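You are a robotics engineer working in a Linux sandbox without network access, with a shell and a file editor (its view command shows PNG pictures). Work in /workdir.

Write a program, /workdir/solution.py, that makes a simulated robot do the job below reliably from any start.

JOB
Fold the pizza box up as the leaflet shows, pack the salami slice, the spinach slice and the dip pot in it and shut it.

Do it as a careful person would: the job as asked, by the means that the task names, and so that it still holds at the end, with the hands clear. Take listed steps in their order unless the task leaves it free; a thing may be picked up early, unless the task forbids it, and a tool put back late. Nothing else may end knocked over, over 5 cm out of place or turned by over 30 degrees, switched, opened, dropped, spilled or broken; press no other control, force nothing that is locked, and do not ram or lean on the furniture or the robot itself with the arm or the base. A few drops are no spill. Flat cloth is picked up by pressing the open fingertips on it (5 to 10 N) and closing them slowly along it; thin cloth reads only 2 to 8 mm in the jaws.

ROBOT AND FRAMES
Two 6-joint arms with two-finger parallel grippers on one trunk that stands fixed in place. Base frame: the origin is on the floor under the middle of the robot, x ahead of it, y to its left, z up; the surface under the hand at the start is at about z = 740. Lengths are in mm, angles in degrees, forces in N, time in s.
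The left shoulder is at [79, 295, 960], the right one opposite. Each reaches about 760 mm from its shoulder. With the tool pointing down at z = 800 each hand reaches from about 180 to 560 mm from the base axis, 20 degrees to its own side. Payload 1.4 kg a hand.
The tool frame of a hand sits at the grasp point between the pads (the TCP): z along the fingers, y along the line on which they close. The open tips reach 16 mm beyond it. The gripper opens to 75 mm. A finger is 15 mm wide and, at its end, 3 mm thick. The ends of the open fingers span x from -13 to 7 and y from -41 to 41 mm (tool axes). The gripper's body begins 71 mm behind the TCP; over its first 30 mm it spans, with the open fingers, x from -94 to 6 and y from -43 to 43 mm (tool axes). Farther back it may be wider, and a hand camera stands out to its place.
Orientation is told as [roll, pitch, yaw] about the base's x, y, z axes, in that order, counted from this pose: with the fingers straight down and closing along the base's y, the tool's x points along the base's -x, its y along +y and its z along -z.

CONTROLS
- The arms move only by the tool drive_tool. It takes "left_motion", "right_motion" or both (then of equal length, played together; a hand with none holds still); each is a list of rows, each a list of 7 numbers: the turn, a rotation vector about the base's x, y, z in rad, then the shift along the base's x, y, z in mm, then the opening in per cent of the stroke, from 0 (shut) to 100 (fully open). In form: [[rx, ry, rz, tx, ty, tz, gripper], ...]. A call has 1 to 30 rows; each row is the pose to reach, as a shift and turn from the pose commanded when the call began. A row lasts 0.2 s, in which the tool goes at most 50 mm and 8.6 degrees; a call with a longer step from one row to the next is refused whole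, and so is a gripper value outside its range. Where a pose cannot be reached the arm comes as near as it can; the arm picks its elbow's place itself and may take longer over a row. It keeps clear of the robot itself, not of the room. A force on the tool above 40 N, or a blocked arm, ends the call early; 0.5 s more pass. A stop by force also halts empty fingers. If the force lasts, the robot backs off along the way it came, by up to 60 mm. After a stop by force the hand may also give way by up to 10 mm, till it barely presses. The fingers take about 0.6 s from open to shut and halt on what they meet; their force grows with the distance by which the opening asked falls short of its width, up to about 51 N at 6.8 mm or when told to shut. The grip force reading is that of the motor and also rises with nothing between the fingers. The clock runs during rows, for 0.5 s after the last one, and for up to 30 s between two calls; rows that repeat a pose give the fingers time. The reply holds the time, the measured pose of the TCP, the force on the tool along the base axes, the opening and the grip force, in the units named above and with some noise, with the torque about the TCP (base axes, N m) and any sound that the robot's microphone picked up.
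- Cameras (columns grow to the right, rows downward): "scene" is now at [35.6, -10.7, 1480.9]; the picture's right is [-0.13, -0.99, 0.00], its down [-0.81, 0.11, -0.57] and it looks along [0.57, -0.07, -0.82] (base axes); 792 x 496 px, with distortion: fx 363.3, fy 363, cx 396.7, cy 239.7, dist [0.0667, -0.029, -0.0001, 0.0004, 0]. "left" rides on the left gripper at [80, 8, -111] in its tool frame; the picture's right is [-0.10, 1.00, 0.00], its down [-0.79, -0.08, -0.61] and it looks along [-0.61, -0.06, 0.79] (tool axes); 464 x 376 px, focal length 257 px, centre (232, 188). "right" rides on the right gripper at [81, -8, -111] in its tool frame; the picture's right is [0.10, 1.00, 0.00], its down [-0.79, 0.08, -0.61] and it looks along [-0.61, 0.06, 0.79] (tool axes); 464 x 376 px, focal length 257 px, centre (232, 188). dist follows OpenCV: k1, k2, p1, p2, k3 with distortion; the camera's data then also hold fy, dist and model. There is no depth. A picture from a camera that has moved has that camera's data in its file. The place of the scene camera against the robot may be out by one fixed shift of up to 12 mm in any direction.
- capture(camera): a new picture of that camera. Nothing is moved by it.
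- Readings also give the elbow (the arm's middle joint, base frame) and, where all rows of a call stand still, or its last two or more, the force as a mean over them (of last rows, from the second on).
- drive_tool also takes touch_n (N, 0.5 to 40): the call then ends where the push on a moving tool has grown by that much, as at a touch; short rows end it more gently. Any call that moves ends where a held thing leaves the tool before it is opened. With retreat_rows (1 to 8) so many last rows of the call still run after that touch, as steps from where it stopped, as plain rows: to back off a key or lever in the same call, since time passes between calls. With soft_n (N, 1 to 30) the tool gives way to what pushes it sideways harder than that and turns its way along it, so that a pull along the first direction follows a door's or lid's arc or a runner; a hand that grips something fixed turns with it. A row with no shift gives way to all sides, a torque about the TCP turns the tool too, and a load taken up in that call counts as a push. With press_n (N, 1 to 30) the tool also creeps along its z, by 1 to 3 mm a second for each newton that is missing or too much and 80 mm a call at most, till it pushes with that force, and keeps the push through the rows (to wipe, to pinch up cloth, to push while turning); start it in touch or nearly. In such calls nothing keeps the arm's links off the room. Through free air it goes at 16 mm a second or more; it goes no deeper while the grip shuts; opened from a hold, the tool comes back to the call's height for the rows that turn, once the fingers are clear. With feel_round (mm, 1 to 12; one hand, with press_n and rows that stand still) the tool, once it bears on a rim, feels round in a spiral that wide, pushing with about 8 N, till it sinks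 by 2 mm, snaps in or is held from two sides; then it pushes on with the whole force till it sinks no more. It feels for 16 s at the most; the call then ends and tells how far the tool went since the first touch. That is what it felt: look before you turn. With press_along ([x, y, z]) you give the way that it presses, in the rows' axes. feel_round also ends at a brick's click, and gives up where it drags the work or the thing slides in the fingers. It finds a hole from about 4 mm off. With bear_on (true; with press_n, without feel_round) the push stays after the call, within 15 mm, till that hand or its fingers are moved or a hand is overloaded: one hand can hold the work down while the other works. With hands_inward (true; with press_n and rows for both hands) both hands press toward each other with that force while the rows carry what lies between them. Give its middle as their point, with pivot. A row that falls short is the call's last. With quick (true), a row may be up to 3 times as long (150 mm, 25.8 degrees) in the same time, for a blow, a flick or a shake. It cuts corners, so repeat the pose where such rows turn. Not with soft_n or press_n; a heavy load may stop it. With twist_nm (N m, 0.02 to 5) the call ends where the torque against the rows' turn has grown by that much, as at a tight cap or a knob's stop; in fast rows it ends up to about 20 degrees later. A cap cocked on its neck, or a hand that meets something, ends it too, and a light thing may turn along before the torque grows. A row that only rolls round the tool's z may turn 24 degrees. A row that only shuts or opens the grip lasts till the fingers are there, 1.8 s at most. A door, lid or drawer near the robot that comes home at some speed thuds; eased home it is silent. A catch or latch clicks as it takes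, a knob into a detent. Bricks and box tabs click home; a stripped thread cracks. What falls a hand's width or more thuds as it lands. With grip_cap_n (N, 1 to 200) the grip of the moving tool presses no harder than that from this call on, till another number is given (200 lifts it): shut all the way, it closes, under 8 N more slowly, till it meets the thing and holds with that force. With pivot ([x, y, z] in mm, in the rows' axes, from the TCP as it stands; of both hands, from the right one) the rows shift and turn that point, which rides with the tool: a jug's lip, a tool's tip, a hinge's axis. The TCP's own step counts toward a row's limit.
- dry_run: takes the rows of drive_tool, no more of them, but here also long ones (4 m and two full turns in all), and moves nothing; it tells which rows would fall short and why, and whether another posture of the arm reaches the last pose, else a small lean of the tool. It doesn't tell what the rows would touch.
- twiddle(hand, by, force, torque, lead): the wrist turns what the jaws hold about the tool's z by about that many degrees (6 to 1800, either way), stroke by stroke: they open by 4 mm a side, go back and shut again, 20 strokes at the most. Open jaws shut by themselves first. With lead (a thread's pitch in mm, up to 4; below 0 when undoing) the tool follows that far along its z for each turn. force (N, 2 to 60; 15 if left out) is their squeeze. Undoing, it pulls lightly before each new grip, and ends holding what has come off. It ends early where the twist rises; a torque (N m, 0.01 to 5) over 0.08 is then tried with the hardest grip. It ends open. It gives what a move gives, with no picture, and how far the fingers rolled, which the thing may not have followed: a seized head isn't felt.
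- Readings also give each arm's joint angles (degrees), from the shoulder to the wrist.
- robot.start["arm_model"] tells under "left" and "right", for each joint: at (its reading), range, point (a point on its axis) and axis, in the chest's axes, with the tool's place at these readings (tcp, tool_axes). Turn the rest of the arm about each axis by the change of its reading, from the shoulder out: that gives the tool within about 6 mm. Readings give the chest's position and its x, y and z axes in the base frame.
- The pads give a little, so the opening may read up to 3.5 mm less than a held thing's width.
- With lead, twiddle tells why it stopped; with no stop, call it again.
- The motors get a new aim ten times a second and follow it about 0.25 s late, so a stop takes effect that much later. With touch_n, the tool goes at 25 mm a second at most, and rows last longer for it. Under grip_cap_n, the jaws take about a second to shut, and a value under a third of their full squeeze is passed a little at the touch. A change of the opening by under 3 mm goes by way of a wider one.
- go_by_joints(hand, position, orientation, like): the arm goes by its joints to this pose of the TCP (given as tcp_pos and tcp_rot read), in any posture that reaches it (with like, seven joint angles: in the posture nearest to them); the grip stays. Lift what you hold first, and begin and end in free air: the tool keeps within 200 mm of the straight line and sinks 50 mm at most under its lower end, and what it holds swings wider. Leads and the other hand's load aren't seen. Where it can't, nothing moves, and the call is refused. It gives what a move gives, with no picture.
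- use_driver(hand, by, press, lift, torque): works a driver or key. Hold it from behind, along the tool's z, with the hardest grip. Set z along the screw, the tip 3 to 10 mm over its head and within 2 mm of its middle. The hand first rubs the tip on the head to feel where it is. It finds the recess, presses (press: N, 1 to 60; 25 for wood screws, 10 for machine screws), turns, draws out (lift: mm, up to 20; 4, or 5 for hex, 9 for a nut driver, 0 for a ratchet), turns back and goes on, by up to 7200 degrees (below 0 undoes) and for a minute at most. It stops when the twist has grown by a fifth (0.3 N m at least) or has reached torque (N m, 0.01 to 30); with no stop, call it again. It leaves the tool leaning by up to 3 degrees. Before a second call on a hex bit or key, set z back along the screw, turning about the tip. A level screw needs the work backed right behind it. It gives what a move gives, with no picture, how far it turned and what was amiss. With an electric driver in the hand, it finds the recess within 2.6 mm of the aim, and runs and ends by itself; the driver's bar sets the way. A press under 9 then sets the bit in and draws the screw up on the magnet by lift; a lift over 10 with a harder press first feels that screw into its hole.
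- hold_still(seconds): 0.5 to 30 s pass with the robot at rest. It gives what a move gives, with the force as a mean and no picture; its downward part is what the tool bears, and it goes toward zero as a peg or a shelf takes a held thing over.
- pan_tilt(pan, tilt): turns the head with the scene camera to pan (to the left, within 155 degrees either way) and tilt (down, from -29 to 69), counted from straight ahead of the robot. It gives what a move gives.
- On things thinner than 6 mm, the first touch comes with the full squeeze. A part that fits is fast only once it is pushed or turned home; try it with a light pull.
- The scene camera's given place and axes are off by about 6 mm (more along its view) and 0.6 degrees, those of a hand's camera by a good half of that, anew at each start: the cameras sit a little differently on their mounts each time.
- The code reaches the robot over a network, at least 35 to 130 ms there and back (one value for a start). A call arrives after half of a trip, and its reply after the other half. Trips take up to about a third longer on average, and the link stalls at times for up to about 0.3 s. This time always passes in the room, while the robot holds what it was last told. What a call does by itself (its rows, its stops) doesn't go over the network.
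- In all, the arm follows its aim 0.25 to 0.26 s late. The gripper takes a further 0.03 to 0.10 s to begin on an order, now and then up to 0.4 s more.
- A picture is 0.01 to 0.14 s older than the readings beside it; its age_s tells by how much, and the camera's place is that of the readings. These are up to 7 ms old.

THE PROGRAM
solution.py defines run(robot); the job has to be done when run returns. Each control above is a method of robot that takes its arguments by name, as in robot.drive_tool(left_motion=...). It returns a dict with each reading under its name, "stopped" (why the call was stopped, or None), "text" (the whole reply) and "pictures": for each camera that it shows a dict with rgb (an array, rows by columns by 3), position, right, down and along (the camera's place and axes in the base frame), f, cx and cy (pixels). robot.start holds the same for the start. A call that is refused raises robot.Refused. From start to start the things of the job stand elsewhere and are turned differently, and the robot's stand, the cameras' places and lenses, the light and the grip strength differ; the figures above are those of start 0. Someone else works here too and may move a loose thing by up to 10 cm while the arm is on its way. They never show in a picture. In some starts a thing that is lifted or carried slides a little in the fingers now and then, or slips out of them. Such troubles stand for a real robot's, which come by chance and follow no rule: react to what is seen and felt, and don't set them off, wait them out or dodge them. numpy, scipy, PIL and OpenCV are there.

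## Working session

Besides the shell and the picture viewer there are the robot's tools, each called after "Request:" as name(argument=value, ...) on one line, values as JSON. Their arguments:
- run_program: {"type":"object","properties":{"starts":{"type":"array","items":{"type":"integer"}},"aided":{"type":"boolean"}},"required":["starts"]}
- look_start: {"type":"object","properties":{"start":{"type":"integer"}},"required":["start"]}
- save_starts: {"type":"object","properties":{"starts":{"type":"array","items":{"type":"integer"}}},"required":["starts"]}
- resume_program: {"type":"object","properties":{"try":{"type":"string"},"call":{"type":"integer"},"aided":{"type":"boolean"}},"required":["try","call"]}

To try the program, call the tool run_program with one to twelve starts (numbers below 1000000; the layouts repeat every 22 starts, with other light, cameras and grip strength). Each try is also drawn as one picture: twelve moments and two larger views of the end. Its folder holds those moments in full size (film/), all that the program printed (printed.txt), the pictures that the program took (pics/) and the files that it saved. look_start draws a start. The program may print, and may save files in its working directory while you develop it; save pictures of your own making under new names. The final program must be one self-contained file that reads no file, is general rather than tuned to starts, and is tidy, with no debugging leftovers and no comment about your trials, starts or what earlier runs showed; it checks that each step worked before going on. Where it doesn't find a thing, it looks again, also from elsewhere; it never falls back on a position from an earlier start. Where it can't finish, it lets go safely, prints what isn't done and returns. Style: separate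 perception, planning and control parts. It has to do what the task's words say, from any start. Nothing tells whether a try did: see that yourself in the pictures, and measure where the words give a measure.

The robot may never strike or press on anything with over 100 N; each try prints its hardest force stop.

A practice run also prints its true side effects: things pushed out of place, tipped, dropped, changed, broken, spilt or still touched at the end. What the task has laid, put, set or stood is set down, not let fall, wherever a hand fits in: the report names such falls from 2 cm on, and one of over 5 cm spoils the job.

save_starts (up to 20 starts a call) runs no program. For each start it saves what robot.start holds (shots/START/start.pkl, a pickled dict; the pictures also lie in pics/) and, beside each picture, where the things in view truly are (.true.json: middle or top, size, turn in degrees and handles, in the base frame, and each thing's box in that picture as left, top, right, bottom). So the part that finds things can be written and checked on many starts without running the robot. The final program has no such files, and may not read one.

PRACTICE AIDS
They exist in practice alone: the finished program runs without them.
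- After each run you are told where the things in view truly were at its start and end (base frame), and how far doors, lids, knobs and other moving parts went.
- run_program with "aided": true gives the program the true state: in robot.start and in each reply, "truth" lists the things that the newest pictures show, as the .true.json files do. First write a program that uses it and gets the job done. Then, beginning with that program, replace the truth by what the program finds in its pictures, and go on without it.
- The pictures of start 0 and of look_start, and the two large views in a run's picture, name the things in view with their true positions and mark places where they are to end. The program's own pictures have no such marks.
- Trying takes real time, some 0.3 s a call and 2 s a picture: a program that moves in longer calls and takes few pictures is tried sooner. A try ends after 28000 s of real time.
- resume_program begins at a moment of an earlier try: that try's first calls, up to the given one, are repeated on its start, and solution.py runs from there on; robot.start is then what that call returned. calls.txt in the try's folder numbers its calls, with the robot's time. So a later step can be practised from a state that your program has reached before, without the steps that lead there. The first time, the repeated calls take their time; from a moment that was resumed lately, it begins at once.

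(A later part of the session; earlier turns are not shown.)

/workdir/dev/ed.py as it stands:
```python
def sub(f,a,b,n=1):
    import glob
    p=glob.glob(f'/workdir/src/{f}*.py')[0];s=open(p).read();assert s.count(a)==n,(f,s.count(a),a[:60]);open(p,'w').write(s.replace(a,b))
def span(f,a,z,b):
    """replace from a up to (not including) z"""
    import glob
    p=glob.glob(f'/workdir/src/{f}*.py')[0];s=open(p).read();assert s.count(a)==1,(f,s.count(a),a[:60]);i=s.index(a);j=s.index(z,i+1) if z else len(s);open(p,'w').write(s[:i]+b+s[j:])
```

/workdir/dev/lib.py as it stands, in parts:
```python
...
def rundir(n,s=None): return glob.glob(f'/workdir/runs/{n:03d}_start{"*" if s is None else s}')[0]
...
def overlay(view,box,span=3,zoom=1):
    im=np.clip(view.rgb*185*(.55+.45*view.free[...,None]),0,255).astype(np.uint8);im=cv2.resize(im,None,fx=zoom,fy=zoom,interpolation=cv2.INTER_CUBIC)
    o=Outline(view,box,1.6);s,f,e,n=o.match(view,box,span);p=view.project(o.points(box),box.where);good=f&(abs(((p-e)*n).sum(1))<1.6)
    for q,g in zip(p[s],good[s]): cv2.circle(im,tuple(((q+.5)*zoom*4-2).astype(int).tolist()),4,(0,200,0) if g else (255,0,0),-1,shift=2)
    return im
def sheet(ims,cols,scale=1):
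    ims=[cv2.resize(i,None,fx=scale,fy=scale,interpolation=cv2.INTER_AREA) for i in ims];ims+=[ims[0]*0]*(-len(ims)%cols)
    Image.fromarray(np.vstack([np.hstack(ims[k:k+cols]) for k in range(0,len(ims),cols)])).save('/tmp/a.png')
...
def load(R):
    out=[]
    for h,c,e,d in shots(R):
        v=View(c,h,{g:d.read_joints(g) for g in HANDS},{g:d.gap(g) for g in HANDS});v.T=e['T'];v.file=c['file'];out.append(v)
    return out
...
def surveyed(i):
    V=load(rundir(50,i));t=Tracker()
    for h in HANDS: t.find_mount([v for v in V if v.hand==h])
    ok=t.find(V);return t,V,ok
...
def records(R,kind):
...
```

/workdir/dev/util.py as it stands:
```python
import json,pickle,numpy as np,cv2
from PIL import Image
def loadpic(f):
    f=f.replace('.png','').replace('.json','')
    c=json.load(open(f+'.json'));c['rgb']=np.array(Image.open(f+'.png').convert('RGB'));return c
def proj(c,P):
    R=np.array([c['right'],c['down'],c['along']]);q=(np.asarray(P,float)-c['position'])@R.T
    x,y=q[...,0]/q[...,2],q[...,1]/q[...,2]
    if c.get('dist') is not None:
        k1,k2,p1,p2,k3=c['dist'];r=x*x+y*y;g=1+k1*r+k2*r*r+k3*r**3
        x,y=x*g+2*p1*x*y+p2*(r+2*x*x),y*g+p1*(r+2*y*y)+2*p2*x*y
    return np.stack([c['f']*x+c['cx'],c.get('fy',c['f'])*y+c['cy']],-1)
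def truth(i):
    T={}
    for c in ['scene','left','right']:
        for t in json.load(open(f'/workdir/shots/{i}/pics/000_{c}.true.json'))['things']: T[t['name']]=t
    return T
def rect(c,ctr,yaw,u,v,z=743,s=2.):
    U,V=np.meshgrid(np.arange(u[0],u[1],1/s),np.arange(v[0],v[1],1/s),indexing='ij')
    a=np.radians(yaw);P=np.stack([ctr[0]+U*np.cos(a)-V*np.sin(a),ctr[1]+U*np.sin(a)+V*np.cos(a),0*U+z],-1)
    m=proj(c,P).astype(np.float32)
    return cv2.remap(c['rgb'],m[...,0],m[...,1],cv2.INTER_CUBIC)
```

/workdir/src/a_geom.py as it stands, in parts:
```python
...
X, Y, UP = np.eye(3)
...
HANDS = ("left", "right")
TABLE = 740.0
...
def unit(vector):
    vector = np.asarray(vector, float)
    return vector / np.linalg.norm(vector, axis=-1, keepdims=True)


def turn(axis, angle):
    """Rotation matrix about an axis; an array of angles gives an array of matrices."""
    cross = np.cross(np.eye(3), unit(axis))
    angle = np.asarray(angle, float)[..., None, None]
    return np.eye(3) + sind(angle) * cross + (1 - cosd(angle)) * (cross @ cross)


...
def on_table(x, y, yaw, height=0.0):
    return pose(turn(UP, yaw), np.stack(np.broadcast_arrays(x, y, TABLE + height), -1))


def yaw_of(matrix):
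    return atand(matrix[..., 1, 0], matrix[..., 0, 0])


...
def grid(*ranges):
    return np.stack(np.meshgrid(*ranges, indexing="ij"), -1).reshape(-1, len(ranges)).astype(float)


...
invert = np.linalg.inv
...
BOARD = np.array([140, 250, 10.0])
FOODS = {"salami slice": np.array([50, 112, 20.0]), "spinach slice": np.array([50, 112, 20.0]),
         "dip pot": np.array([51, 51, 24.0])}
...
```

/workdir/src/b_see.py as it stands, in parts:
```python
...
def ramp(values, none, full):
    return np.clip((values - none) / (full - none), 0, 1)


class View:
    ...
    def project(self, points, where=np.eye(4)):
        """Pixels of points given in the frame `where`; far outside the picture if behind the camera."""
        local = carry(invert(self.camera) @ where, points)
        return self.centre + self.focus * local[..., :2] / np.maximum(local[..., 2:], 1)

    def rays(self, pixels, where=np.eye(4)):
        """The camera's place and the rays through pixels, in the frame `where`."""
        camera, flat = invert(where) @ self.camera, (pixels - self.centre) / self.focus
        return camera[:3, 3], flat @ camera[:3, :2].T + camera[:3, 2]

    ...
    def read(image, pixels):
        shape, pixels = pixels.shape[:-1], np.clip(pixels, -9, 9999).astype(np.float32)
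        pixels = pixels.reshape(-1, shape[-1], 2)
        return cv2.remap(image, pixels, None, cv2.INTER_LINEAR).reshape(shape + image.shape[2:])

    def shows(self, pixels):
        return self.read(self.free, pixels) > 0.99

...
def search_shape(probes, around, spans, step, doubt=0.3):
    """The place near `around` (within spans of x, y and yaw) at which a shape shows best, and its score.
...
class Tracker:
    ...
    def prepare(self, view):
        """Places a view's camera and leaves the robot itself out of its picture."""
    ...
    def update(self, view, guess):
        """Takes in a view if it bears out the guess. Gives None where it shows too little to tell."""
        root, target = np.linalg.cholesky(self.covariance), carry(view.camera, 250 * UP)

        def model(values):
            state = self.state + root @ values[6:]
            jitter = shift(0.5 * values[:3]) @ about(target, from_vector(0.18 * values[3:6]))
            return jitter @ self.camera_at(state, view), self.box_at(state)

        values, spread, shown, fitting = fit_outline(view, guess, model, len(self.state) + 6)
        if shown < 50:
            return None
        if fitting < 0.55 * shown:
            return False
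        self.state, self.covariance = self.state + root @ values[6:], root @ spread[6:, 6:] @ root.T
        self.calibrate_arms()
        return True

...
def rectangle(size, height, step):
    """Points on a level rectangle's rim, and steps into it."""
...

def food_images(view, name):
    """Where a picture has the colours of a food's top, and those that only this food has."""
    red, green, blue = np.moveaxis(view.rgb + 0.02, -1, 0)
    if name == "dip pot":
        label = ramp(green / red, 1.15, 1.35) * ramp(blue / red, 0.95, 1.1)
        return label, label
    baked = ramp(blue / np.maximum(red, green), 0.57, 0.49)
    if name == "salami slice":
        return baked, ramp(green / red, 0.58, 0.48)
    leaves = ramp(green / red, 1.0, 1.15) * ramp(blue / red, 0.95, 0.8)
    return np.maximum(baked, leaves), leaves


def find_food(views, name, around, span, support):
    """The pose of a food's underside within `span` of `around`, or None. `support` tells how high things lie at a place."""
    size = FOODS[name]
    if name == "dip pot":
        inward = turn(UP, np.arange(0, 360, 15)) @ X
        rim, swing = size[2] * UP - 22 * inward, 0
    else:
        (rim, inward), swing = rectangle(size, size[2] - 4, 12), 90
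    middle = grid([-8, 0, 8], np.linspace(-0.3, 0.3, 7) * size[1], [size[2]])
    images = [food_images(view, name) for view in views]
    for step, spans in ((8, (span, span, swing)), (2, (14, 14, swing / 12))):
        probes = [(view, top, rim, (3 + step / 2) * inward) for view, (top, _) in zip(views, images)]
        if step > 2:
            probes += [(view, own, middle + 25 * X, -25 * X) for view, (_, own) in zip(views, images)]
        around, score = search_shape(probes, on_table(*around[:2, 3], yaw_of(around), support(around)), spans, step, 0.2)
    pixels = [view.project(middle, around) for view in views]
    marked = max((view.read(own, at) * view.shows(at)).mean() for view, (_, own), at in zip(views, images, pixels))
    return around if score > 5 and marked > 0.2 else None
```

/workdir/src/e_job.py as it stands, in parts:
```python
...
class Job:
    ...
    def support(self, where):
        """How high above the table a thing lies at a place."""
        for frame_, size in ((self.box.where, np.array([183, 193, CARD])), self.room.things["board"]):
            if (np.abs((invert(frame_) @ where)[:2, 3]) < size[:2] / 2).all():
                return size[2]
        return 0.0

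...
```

View /tmp/a.png

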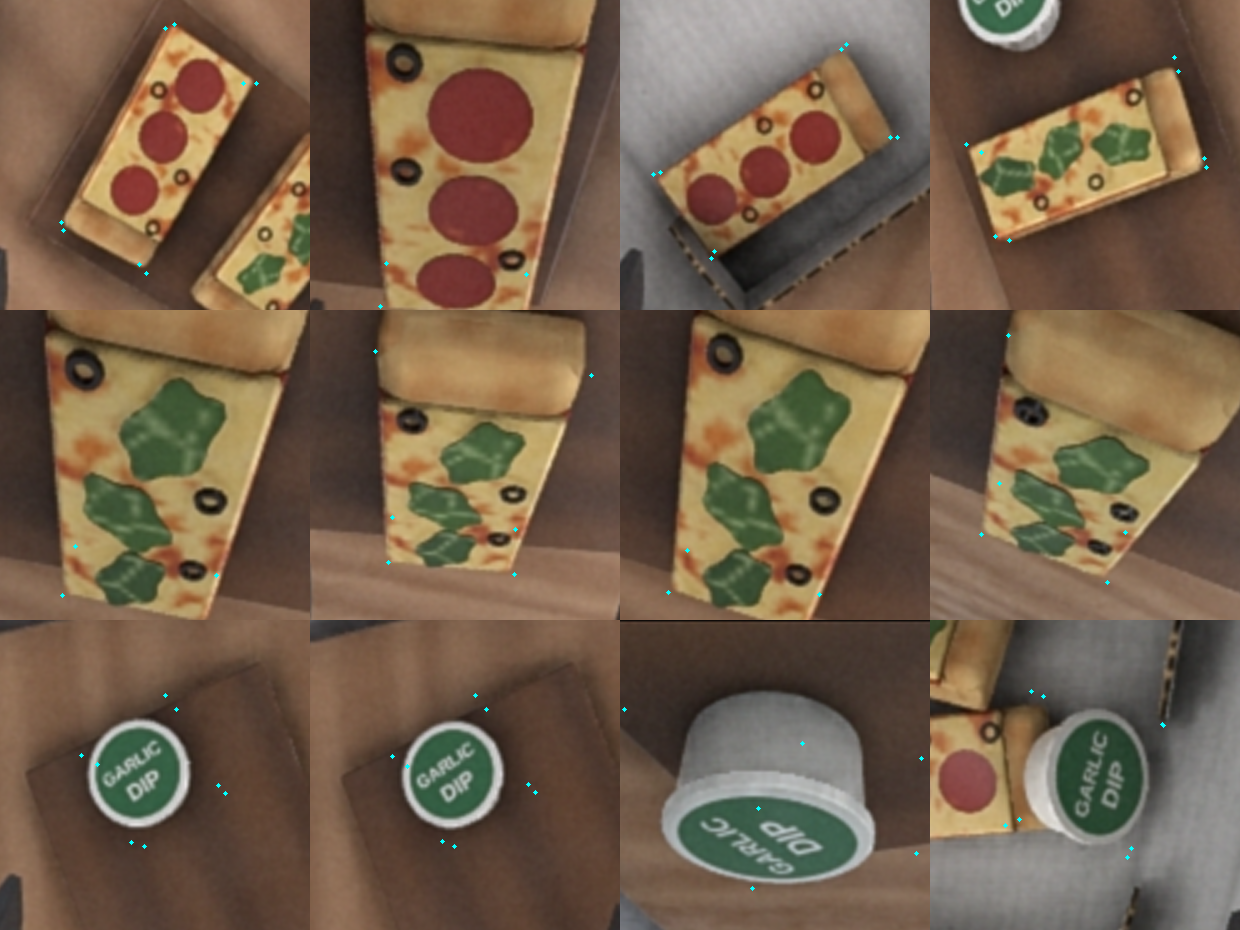

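```bash
cd /workdir/dev; cat > /tmp/e.py <<'E'
from ed import *
span('b','def food_images',None,'''def food_images(view, name):
    """Where a picture has the colours of a slice or of the pot's label, and those that only this food has."""
    red, green, blue = np.moveaxis(view.rgb + 0.02, -1, 0)
    if name == "dip pot":
        label = ramp(green / red, 1.1, 1.3) * ramp(blue / red, 0.9, 1.05)
        return label, label
    baked = (ramp(blue / red, 0.6, 0.5) * ramp(red, 0.4, 0.6) + ramp(red - blue, 0.15, 0.45)) / 2
    if name == "salami slice":
        return baked, ramp(green / red, 0.58, 0.48)
    leaves = ramp(green / red, 1.0, 1.15) * ramp(blue / red, 0.95, 0.8)
    return np.maximum(baked, leaves), leaves


SLICE = np.vstack([grid([-25, 25], [-56, 52], [1, 12]), grid([-23, 23], [55], [14]), grid([-22, 22], [48], [20])])
LABEL = turn(UP, np.arange(0, 360, 10)) @ [21, 0, 24]


def silhouette(view, solid, where, reach):
    """Points round a convex solid as a view shows it, and steps into it."""
    pixels = view.project(solid, where)
    hull = cv2.convexHull(pixels.astype(np.float32), returnPoints=False)[:, 0]
    hull = np.r_[hull, hull[0]]
    lengths = np.r_[0, np.cumsum(np.linalg.norm(np.diff(pixels[hull], axis=0), axis=1))]
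    rim = np.column_stack([np.interp(np.linspace(0, lengths[-1], 50), lengths, axis) for axis in solid[hull].T])
    across = unit(np.cross(np.gradient(rim, axis=0), rim - view.rays(view.centre, where)[0]) + 1e-9)
    return rim, reach * across * np.sign((across * (solid.mean(0) - rim)).sum(1))[:, None]


def find_food(views, name, around, span, support):
    """The pose of a food's underside within `span` of `around`, or None. `support` tells how high things lie at a place."""
    solid, swing = (LABEL, 0) if name == "dip pot" else (SLICE, 90)
    marks = grid([-8, 0, 8], np.linspace(-0.3, 0.3, 7) * FOODS[name][1], [solid[1, 2]])
    images = [food_images(view, name) for view in views]

    def fit(start, reach, spans, step):
        return search_shape([(view, shape, *silhouette(view, solid, start, reach)) for view, (shape, _) in zip(views, images)],
                            start, spans, step, 0.15)

    rim, inward = rectangle(FOODS[name], solid[1, 2], 12) if swing else (LABEL, -unit(LABEL * [1, 1, 0]))
    probes = [probe for view, (shape, own) in zip(views, images) for probe in ((view, shape, rim, 7 * inward), (view, own, marks + 25 * X, -25 * X))]
    around = search_shape(probes, on_table(*around[:2, 3], yaw_of(around), support(around)), (span, span, swing), 8, 0.15)[0]
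    starts = [fit(on_table(*around[:2, 3], yaw_of(around) + flip, support(around) + rise), 4, (24, 24, swing / 8), 4)[0]
              for flip in {0, 2 * swing} for rise in (0, -2.5, 2.5, -5, 5)]
    where, score = max((fit(start, 1.2, (4, 4, swing / 40), 1) for start in starts),
                       key=lambda found: found[1] - abs(found[0][2, 3] - TABLE - support(around)) / 5)
    pixels = [view.project(marks, where) for view in views]
    marked = max((view.read(own, at) * view.shows(at)).mean() for view, (_, own), at in zip(views, images, pixels))
    return where if score > 5 and marked > 0.15 else None
''')
E
./py /tmp/e.py
cat > tf.py <<'E'
from lib import *
import lib
SC=[]
ss=lib.search_shape
def spy(*a):
    r=ss(*a)
    if a[3]==1: SC.append(r[1])
    return r
lib.search_shape=spy
def cases(runs):
  for r,s in runs:
    for n,t,views,a in records(rundir(r,s),'food'):
        V=views();T=V[-1].T.get(a[0])
        if T and not T.get('tilt'): yield r,n,V,a,on_table(*T['centre'][:2],T['yaw']-90,T['centre'][2]-740-FOODS[a[0]][2]/2)
def test(C,show=True):
  tot=[]
  for r,n,V,a,W in C:
    SC.clear();t0=time.time();f=lib.find_food(V,*a,lambda w:W[2,3]-740);tot.append(max(SC))
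    if show: print(r,n,a[0][:3],a[2],'score %.0f'%max(SC),None if f is None else ((invert(W)@f)[:3,3].round(),((yaw_of(invert(W)@f)+90)%180-90).round()),'%.1fs'%(time.time()-t0))
  return np.mean(tot).round(2)
if __name__=='__main__':
    C=list(cases([(81,2),(74,2)]));test(C)
    S=[c for c in C if c[3][0]!='dip pot' and c[3][2]<50];P=[c for c in C if c[3][0]=='dip pot']
    for h in (9,12,15):
      for w in (24,25):
        lib.SLICE=np.vstack([grid([-w, w], [-56, 52], [1, h]), grid([-23, 23], [55], [14]), grid([-22, 22], [48], [20])]);print(h,w,test(S,0))
    for r in (20,21,22): lib.LABEL=turn(UP, np.arange(0, 360, 10)) @ [r, 0, 24];print(r,test(P,0))
E
./py tf.py | sed 's/array//;s/np.float64//'
```

```text
81 772 sal 200 score 16 (([-0., -2.,  2.]), (1.0)) 1.0s
81 774 sal 24 score 13 (([ 0., -5.,  0.]), (0.0)) 0.2s
81 795 sal 200 score 14 (([ 1.,  0., -2.]), (0.0)) 0.9s
81 797 spi 200 score 14 (([ 0., -3.,  5.]), (0.0)) 0.9s
81 799 spi 24 score 10 (([-0.,  2.,  2.]), (1.0)) 0.2s
81 818 spi 200 score 14 (([ 2., -2.,  5.]), (0.0)) 0.9s
81 820 spi 24 score 12 (([-0., -6., -2.]), (-0.0)) 0.2s
81 823 spi 200 score 15 (([ 2., -3.,  5.]), (0.0)) 0.9s
81 825 spi 24 score 12 (([ 1., -1.,  5.]), (0.0)) 0.2s
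81 835 spi 200 score 12 (([ 1., -4.,  0.]), (1.0)) 0.9s
81 841 spi 200 score 12 (([-2., -2.,  2.]), (-1.0)) 0.9s
81 843 spi 24 score 6 (([-1., -7., -2.]), (1.0)) 0.2s
81 846 spi 200 score 16 (([ 2., -0.,  5.]), (0.0)) 0.9s
81 848 spi 24 score 8 None 0.2s
74 837 sal 200 score 6 (([-1., -1.,  2.]), (-1.0)) 0.9s
74 846 sal 200 score 17 (([-1., -2.,  0.]), (-0.0)) 0.9s
74 855 sal 200 score 19 (([-1., -2.,  5.]), (-0.0)) 0.9s
74 857 sal 16 score 10 (([ 2., -9.,  0.]), (0.0)) 0.2s
74 876 sal 200 score 23 (([ 2., -1.,  0.]), (0.0)) 0.9s
74 883 spi 200 score 14 (([ 1., -6.,  2.]), (0.0)) 0.8s
74 885 spi 16 score 8 (([ 0., -9.,  0.]), (0.0)) 0.2s
74 894 spi 200 score 15 (([ 1., -4.,  5.]), (0.0)) 0.9s
74 896 spi 16 score 9 (([-0., -3.,  0.]), (-1.0)) 0.2s
74 923 dip 200 score 39 (([-2., -6.,  0.]), (81.0)) 0.0s
74 932 dip 200 score 40 (([ 0., -4.,  2.]), (81.0)) 0.0s
74 934 dip 16 score 41 (([-1., -1.,  2.]), (81.0)) 0.0s
9 24 8.33
9 25 9.81
12 24 9.37
12 25 9.73
15 24 10.51
15 25 10.18
20 29.88
21 40.04
22 38.04
```

```bash
cd /workdir/dev; cat > /tmp/t.py <<'E'
from tf import *
C=[c for c in cases([(81,2),(74,2)]) if c[3][0]!='dip pot']
S=[(r,n,V[-1:],(a[0],W,0),W) for r,n,V,a,W in C if a[2]<50 or n in(772,797,846,855)]
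def solid(p):
    w,h,l,b,cw,ce,ch,tw,ty,th=p
    return np.vstack([grid([-w,w],[-l,b],[0,h]),grid([-cw,cw],[ce],[ch]),grid([-tw,tw],[ty],[th])])
p=np.array([24.5,14,56,52,23,55,14,22,48,20.]);lib.SLICE=solid(p);best=test(S,0)
for step in (2,1):
  for k in range(10):
    for s in (1,-1):
      while True:
        q=p.copy();q[k]+=s*step*(0.5 if k==0 else 1);lib.SLICE=solid(q);v=test(S,0)
        if v<=best+.03: break
        best,p=v,q
  print(best,p)
lib.SLICE=solid(p);test(S)
v=S[1][2][0];v2=S[4][2][0];sheet([np.repeat((food_images(v,'salami slice')[0]*255).astype(np.uint8)[...,None],3,2),np.repeat((food_images(v2,'spinach slice')[0]*255).astype(np.uint8)[...,None],3,2)],2,0.8)
E
timeout 550 ./py /tmp/t.py | sed 's/array//;s/np.float64//'
```

```text
12.8 [24.5 18.  56.  50.  25.  53.  16.  22.  48.  20. ]
12.84 [24.5 18.  56.  50.  25.  53.  17.  22.  48.  20. ]
81 772 sal 0 score 17 (([ 0., -5.,  0.]), (1.0)) 0.2s
81 774 sal 0 score 14 (([ 0., -6.,  0.]), (0.0)) 0.2s
81 797 spi 0 score 12 (([ 0., -2.,  0.]), (0.0)) 0.2s
81 799 spi 0 score 9 (([ 1., -1.,  0.]), (0.0)) 0.2s
81 820 spi 0 score 14 (([-1., -7., -2.]), (-0.0)) 0.1s
81 825 spi 0 score 12 (([ 1., -1.,  2.]), (-0.0)) 0.2s
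81 843 spi 0 score 9 (([-1., -9., -2.]), (0.0)) 0.2s
81 846 spi 0 score 17 (([ 1., -3.,  5.]), (0.0)) 0.2s
81 848 spi 0 score 9 (([-0.,  1.,  0.]), (2.0)) 0.2s
74 846 sal 0 score 17 (([ 0., -0.,  0.]), (-0.0)) 0.2s
74 855 sal 0 score 20 (([-1., -5.,  2.]), (-0.0)) 0.1s
74 857 sal 0 score 11 (([  1., -10.,  -2.]), (0.0)) 0.2s
74 885 spi 0 score 10 (([-0., -3., -2.]), (0.0)) 0.2s
74 896 spi 0 score 10 (([ -0., -10.,  -2.]), (0.0)) 0.2s
```

View /tmp/a.png

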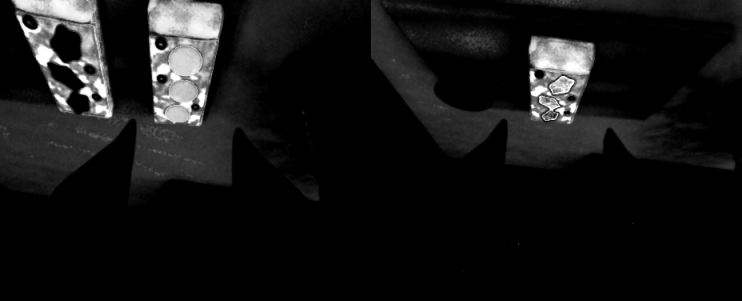

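```bash
cd /workdir/dev; cat > /tmp/t.py <<'E'
from lib import *
out={}
for i in range(11):
    t,V,ok=surveyed(i);T=truth(i);o=[]
    for v in V: t.prepare(v)
    out[i]=(t,V)
    for h in HANDS:
        A=[];Wd=[]
        for v in V:
            if v.hand!=h: continue
            for n in ('salami slice','spinach slice'):
                W=on_table(*T[n]['centre'][:2],T[n]['yaw']-90,10);p=v.project(grid([-16,16],np.arange(-46,47,4),[17]),W);A+=list(v.read(v.rgb,p)[v.shows(p)])
            m=(v.wood>.35)&(v.free>0);Wd+=list(v.rgb[m][::50])
        A,Wd=np.array(A),np.array(Wd)
        if len(A)>20: o+=[h[0],'food',np.percentile(A[:,1]-A[:,2],[30,70]),'wood',np.percentile(Wd[:,1]-Wd[:,2],[50,90]),np.percentile(Wd[:,0]-Wd[:,2],[90])]
    print(i,*o)
pickle.dump(out,open('/tmp/surv.pkl','wb'))
E
./py /tmp/t.py
```

```text
0 l food [0.26 0.31] wood [0.14 0.17] [0.37] r food [0.25 0.3 ] wood [0.14 0.15] [0.35]
1 l food [0.23 0.28] wood [0.13 0.15] [0.35] r food [0.26 0.32] wood [0.15 0.18] [0.4]
2 l food [0.22 0.29] wood [0.13 0.15] [0.35] r food [0.24 0.3 ] wood [0.13 0.14] [0.34]
3 l food [0.21 0.29] wood [0.12 0.14] [0.33] r food [0.18 0.24] wood [0.11 0.13] [0.3]
4 l food [0.2  0.25] wood [0.11 0.13] [0.31] r food [0.23 0.27] wood [0.12 0.14] [0.33]
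5 l food [0.19 0.23] wood [0.1  0.12] [0.29] r food [0.21 0.26] wood [0.11 0.13] [0.31]
6 l food [0.23 0.28] wood [0.12 0.13] [0.31] r food [0.27 0.33] wood [0.13 0.15] [0.37]
7 l food [0.25 0.3 ] wood [0.14 0.15] [0.35] r food [0.27 0.34] wood [0.14 0.16] [0.37]
8 l food [0.25 0.29] wood [0.12 0.14] [0.34] r food [0.22 0.28] wood [0.13 0.15] [0.34]
9 l food [0.27 0.32] wood [0.16 0.18] [0.4] r food [0.28 0.31] wood [0.14 0.16] [0.37]
10 l food [0.25 0.29] wood [0.13 0.15] [0.34] r food [0.26 0.33] wood [0.13 0.16] [0.36]
```

```bash
cd /workdir/dev; cat > /tmp/e.py <<'E'
from ed import *
sub('b','''    baked = (ramp(blue / red, 0.6, 0.5) * ramp(red, 0.4, 0.6) + ramp(red - blue, 0.15, 0.45)) / 2
''','''    table = np.median(np.r_[(green - blue)[view.wood > 0.35], [0.13] * 3000])
    baked = np.maximum(ramp(green - blue, 1.15 * table, 1.65 * table), ramp(red - blue, 3 * table, 3.6 * table)).astype(np.float32)
''')
sub('b','grid([-25, 25], [-56, 52], [1, 12]), grid([-23, 23], [55], [14]), grid([-22, 22], [48], [20])','grid([-24.5, 24.5], [-56, 52], [0, 17]), grid([-24, 24], [54], [15]), grid([-22, 22], [48], [20])')
sub('b','marked > 0.15','marked > 0.1')
E
./py /tmp/e.py; cat > /tmp/t.py <<'E'
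from tf import *
C=[c for c in cases([(81,2),(74,2)]) if c[3][2]<50 or c[1]==795];test(C)
for i,(t,V) in pickle.load(open('/tmp/surv.pkl','rb')).items():
    T=truth(i);o=[]
    for n in FOODS:
        W=on_table(*T[n]['centre'][:2],T[n]['yaw']-90,10);SC.clear();f=lib.find_food(V,n,on_table(*T['spinach slice']['centre'][:2],0),200,lambda w:10)
        o+=[round(max(SC)),None if f is None else np.r_[(invert(W)@f)[:3,3],((yaw_of(invert(W)@f)+90)%180-90)*(n!='dip pot')].round().astype(int)]
    print(i,*o)
E
./py /tmp/t.py | sed 's/array//;s/np.float64//'
```

```text
81 774 sal 24 score 30 (([ 1., -6.,  2.]), (0.0)) 0.2s
81 795 sal 200 score 25 (([ 1.,  1., -5.]), (0.0)) 1.2s
81 799 spi 24 score 24 (([-0., -5.,  0.]), (-0.0)) 0.2s
81 820 spi 24 score 30 (([-0.,  2.,  2.]), (-0.0)) 0.2s
81 825 spi 24 score 26 (([ 1., -2.,  2.]), (-0.0)) 0.3s
81 843 spi 24 score 30 (([-1., -5.,  0.]), (0.0)) 0.3s
81 848 spi 24 score 34 (([-1., -5.,  0.]), (-0.0)) 0.3s
74 857 sal 16 score 26 (([ 1., -7.,  0.]), (0.0)) 0.2s
74 885 spi 16 score 21 (([ 0., -6.,  0.]), (-0.0)) 0.2s
74 896 spi 16 score 22 (([-0., -9.,  0.]), (-0.0)) 0.2s
74 934 dip 16 score 41 (([-1., -1.,  2.]), (81.0)) 0.0s
0 65 [0 1 2 0] 47 [-1  0  0  0] 97 [-1  2  0  0]
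1 66 [ 0 -2  0  1] 32 [-1 -4 -2 -2] 80 [-4 -5 -2  0]
2 67 [-3  0 -2  1] 30 [ 1  1  0 -1] 61 [-1  1 -2  0]
3 72 [3 0 2 1] 68 [ 2 -1  2  1] 186 [3 0 0 0]
4 63 None 62 [-1 -3  2  0] 207 [-2 -1  2  0]
5 34 [ 4  1 -2  0] 69 [ 0 -1  0  0] 237 [-1  1  0  0]
6 63 [-1  1  2 -1] 66 [-1  3  0 -1] 150 [-1  2 -2  0]
7 96 [-1  5  2 -1] 57 [-1  7  2 -3] 97 [-2  6  0  0]
8 50 [ 0 -3  2  0] 72 [0 2 2 0] 148 [1 1 0 0]
9 42 None 41 [ 0 -2  2  0] 174 [ 1 -3  0  0]
10 101 [0 1 0 0] 72 [ 0 -2  0  0] 143 [0 0 0 0]
```

```bash
cd /workdir/dev; cat > /tmp/e.py <<'E'
from ed import *
sub('b','grid([-8, 0, 8], np.linspace(-0.3, 0.3, 7)','grid([-12, -6, 0, 6, 12], np.linspace(-0.3, 0.3, 9)')
E
./py /tmp/e.py; ./lq 81 | grep "^R "; cat > /tmp/t.py <<'E'
from lib import *
ims=[]
for n,t,views,a in records(rundir(81),'refine'):
    if n>772: v=views()[0];ims.append(overlay(v,t.box))
for n,t,views,a in records(rundir(81),'follow'):
    if n==816: ims.append(overlay(views()[0],t.box))
sheet(ims,3,0.9)
E
./py /tmp/t.py
```

```text
R 743 l73/95~1 err 1,2,-0.2
R 755 r82/89~1 err 1,1,0.1
R 758 l133/148~1 err 0,1,0.1
R 783 r43/50~3 err 0,3,0.1
R 808 r24/50~0 err -1,3,0.0
```

View /tmp/a.png

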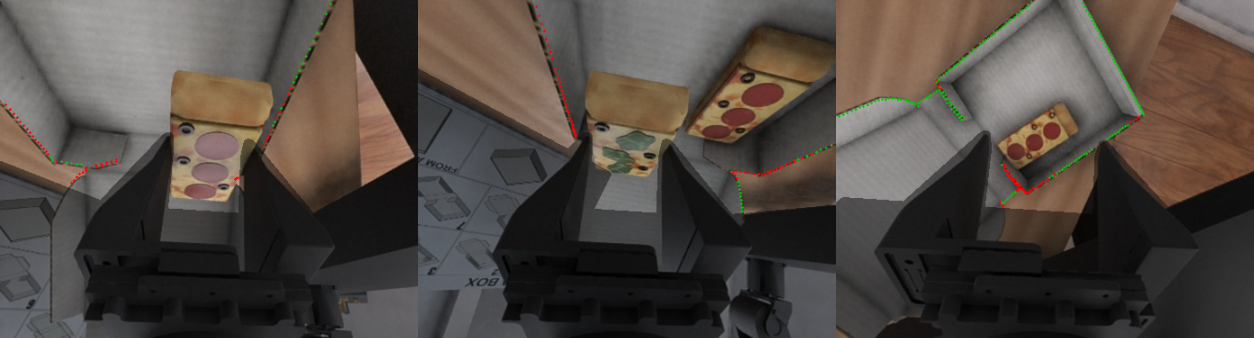

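```bash
cd /workdir/dev; cat > /tmp/e.py <<'E'
from ed import *
sub('b','''        if shown < 50:
            return None
        if fitting < 0.55 * shown:
            return False
''','''        if fitting < 0.55 * shown - 20:
            return False
        if fitting < 0.55 * shown or shown < 50:
            return None
''')
E
./py /tmp/e.py; ./mk from=81_2/795 max=960
```

```text
(no output)
```

Request:
resume_program(try="081_start2", call=795, aided=true)

```text
start 2: the program ran to its end; ended at 1894 s after 43 calls; force stops 0; side effects: none; picture: runs/082_start2/film.png
truly, at the start (base frame, mm): pizza box middle [393.0, 113.0, 741.0], turned 47.0 degrees; salami slice middle [577.0, -106.0, 760.0], turned -117.0 degrees; pizza box inside top [391.0, 114.0, 743.0], turned 47.0 degrees; spinach slice middle [655.0, -151.0, 760.0], turned -123.0 degrees; dip pot middle [734.0, -191.0, 762.0], turned -110.0 degrees; pizza box left front ear middle [402.0, -56.0, 741.0], turned to -0.0 degrees (shut 90.0, open 0.0); pizza box left back ear middle [225.0, 111.0, 741.0], turned to 0.0 degrees (shut 90.0, open 0.0); pizza box left side middle [313.0, 28.0, 741.0], turned to 0.0 degrees (shut 90.0, open 0.0); pizza box back wall middle [304.0, 196.0, 741.0], turned to -0.0 degrees (shut 90.0, open 0.0); pizza box left lid wing middle [144.0, 200.0, 741.0], turned to 0.0 degrees (shut 90.0, open 0.0); pizza box inner wall middle [521.0, -8.0, 741.0], turned to 0.0 degrees (shut 90.0, open 0.0); pizza box wall top middle [501.0, 10.0, 741.0], turned to -0.0 degrees (shut 90.0, open 0.0); pizza box front wall middle [481.0, 30.0, 741.0], turned to -0.0 degrees (shut 90.0, open 0.0); pizza box lid middle [220.0, 275.0, 741.0], turned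 to 0.0 degrees (shut 90.0, open 0.0); pizza box right back ear middle [384.0, 280.0, 741.0], turned to 0.0 degrees (shut 90.0, open 0.0); pizza box right side middle [472.0, 197.0, 741.0], turned to 0.0 degrees (shut 90.0, open 0.0)
truly, at the end (base frame, mm): pizza box middle [380.0, 7.0, 741.0], turned 10.0 degrees; salami slice middle [334.0, 35.0, 753.0], turned -83.0 degrees; pizza box inside top [380.0, 9.0, 743.0], turned 10.0 degrees; spinach slice middle [680.0, -166.0, 760.0], turned -118.0 degrees; dip pot middle [744.0, -195.0, 762.0], turned -113.0 degrees; pizza box lid flap middle [338.0, 250.0, 929.0], turned to 55.1 degrees (shut 90.0, open 0.0); pizza box left lid wing middle [254.0, 172.0, 851.0], turned to 63.2 degrees (shut 90.0, open 0.0); pizza box lid middle [346.0, 200.0, 838.0], turned to 21.8 degrees (shut 90.0, open 0.0); pizza box right lid wing middle [442.0, 205.0, 852.0], turned to 66.3 degrees (shut 90.0, open 0.0); pizza box wall top middle [396.0, -85.0, 791.0], turned to 78.9 degrees (shut 90.0, open 0.0); pizza box left front ear middle [335.0, -96.0, 767.0], turned to 89.6 degrees (shut 90.0, open 0.0); pizza box back wall middle [360.0, 123.0, 754.0], turned to 30.0 degrees (shut 90.0, open 0.0); pizza box left back ear middle [300.0, 89.0, 767.0], turned to 87.6 degrees (shut 90.0, open 0.0); pizza box front wall middle [397.0, -88.0, 766.0], turned to 89.5 degrees (shut 90.0, open 0.0); pizza box inner wall middle [396.0, -81.0, 768.0], turned to 100.1 degrees (shut 90.0, open 0.0); pizza box right back ear middle [427.0, 113.0, 767.0], turned to 83.9 degrees (shut 90.0, open 0.0)
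truly, parts that move: pizza box left front ear turns from 90 (shut) to 0 (open) degrees: -0 at the start, -0 to 89.6 on the way, 89.6 at the end; pizza box left back ear turns from 90 (shut) to 0 (open) degrees: 0 at the start, 0 to 89.2 on the way, 87.6 at the end; pizza box left side turns from 90 (shut) to 0 (open) degrees: 0 at the start, 0 to 88.7 on the way, 88.7 at the end; pizza box back wall turns from 90 (shut) to 0 (open) degrees: -0 at the start, -0.1 to 85 on the way, 30 at the end; pizza box left lid wing turns from 90 (shut) to 0 (open) degrees: 0 at the start, 0 to 63.2 on the way, 63.2 at the end; pizza box inner wall turns from 90 (shut) to 0 (open) degrees: 0 at the start, 0 to 100.1 on the way, 100.1 at the end; pizza box wall top turns from 90 (shut) to 0 (open) degrees: -0 at the start, -0 to 79 on the way, 78.9 at the end; pizza box front wall turns from 90 (shut) to 0 (open) degrees: -0 at the start, -0 to 89.5 on the way, 89.5 at the end
Not done: pack the spinach slice, and what comes after it (the food is not in the jaws).
```

```bash
cd /workdir/dev; ./lq | grep -v "^R "
```

```text
/workdir/runs/082_start2
0 pb=380,7,10 lf=55 llw=63 lbe=88 ls=89 l=22 bw=30 wt=79 rlw=66 rbe=84 lfe=90 iw=100
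== 795 pack1 clock 1782
796 r g75/0 F-1,0,0 @170,-158,200 fw=90 rs=89 rfe=90
F 797 spi 1 654,-150,146.4 err 1,-1,-0.6
A right 9.9 cost 7.4 0s
F 799 spi 1 655,-150,-32.8 err 0,-1,-179.8
TROUBLE the spinach slice is not where it was
== 800 pack1 clock 1794
F 802 spi 1 656,-147,-32.8 err 1,-4,-179.8
A right 9.7 cost 9.2 0s
F 804 spi 1 661,-141,-33.6 err 0,-12,179.4
TROUBLE the food is not in the jaws
== 812 pack1 clock 1816
F 814 spi 1 678,-163,141.6 err 2,-0,-0.4
A right 4.6 cost 13.1 0s
F 816 spi 1 682,-161,-38.4 err -0,-4,179.6
TROUBLE the spinach slice is not where it was
== 817 pack1 clock 1829
F 819 spi 1 680,-159,-38.0 err 2,-4,180.0
A right 4.9 cost 17.6 0s
F 821 spi 1 682,-160,-38.0 err -0,-5,180.0
TROUBLE the food is not in the jaws
== 826 pack1 clock 1849
F 828 spi 1 699,-171,152.0 err 2,-2,-0.0
== 831 pack1 clock 1871
F 833 spi 1 695,-170,-28.0 err -2,-1,180.0
PRINT Not done: pack the spinach slice, and what comes after it (the food is not in the jaws).
```

```bash
cd /workdir; wc src/*.py; ls dev; ls -d runs/* 2>/dev/null | tail -3; ls
```

```text
   348   2107  15366 src/a_geom.py
   424   2900  23470 src/b_see.py
   760   5355  40750 src/c_plan.py
   227   1151  11027 src/d_ctrl.py
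   358   1543  16133 src/e_job.py
  2117  13056 106746 total
D50.pkl
D51.pkl
J.pkl
c_plan_old.txt
cal0.py
col0.py
e1.py
e2.py
e3.py
e4.py
e5.py
e6.py
e7.py
e8.py
ed.py
f1.py
fit0.py
fix.pkl
job.py
k0.py
k1.py
k2.py
lg
lib.py
lock.py
lq
mk
mock.py
mont.py
nopack.py
old
pm.py
py
q.py
s1.py
s2.py
s3.py
s4.py
s5.py
s6.py
s7.py
tap.py
tf.py
util.py
x0.py
x1.py
x2.py
x3.py
x4.py
x5.py
x6.py
runs/080_start2
runs/081_start2
runs/082_start2
dev
pics
runs
shots
solution.py
src
start0
```

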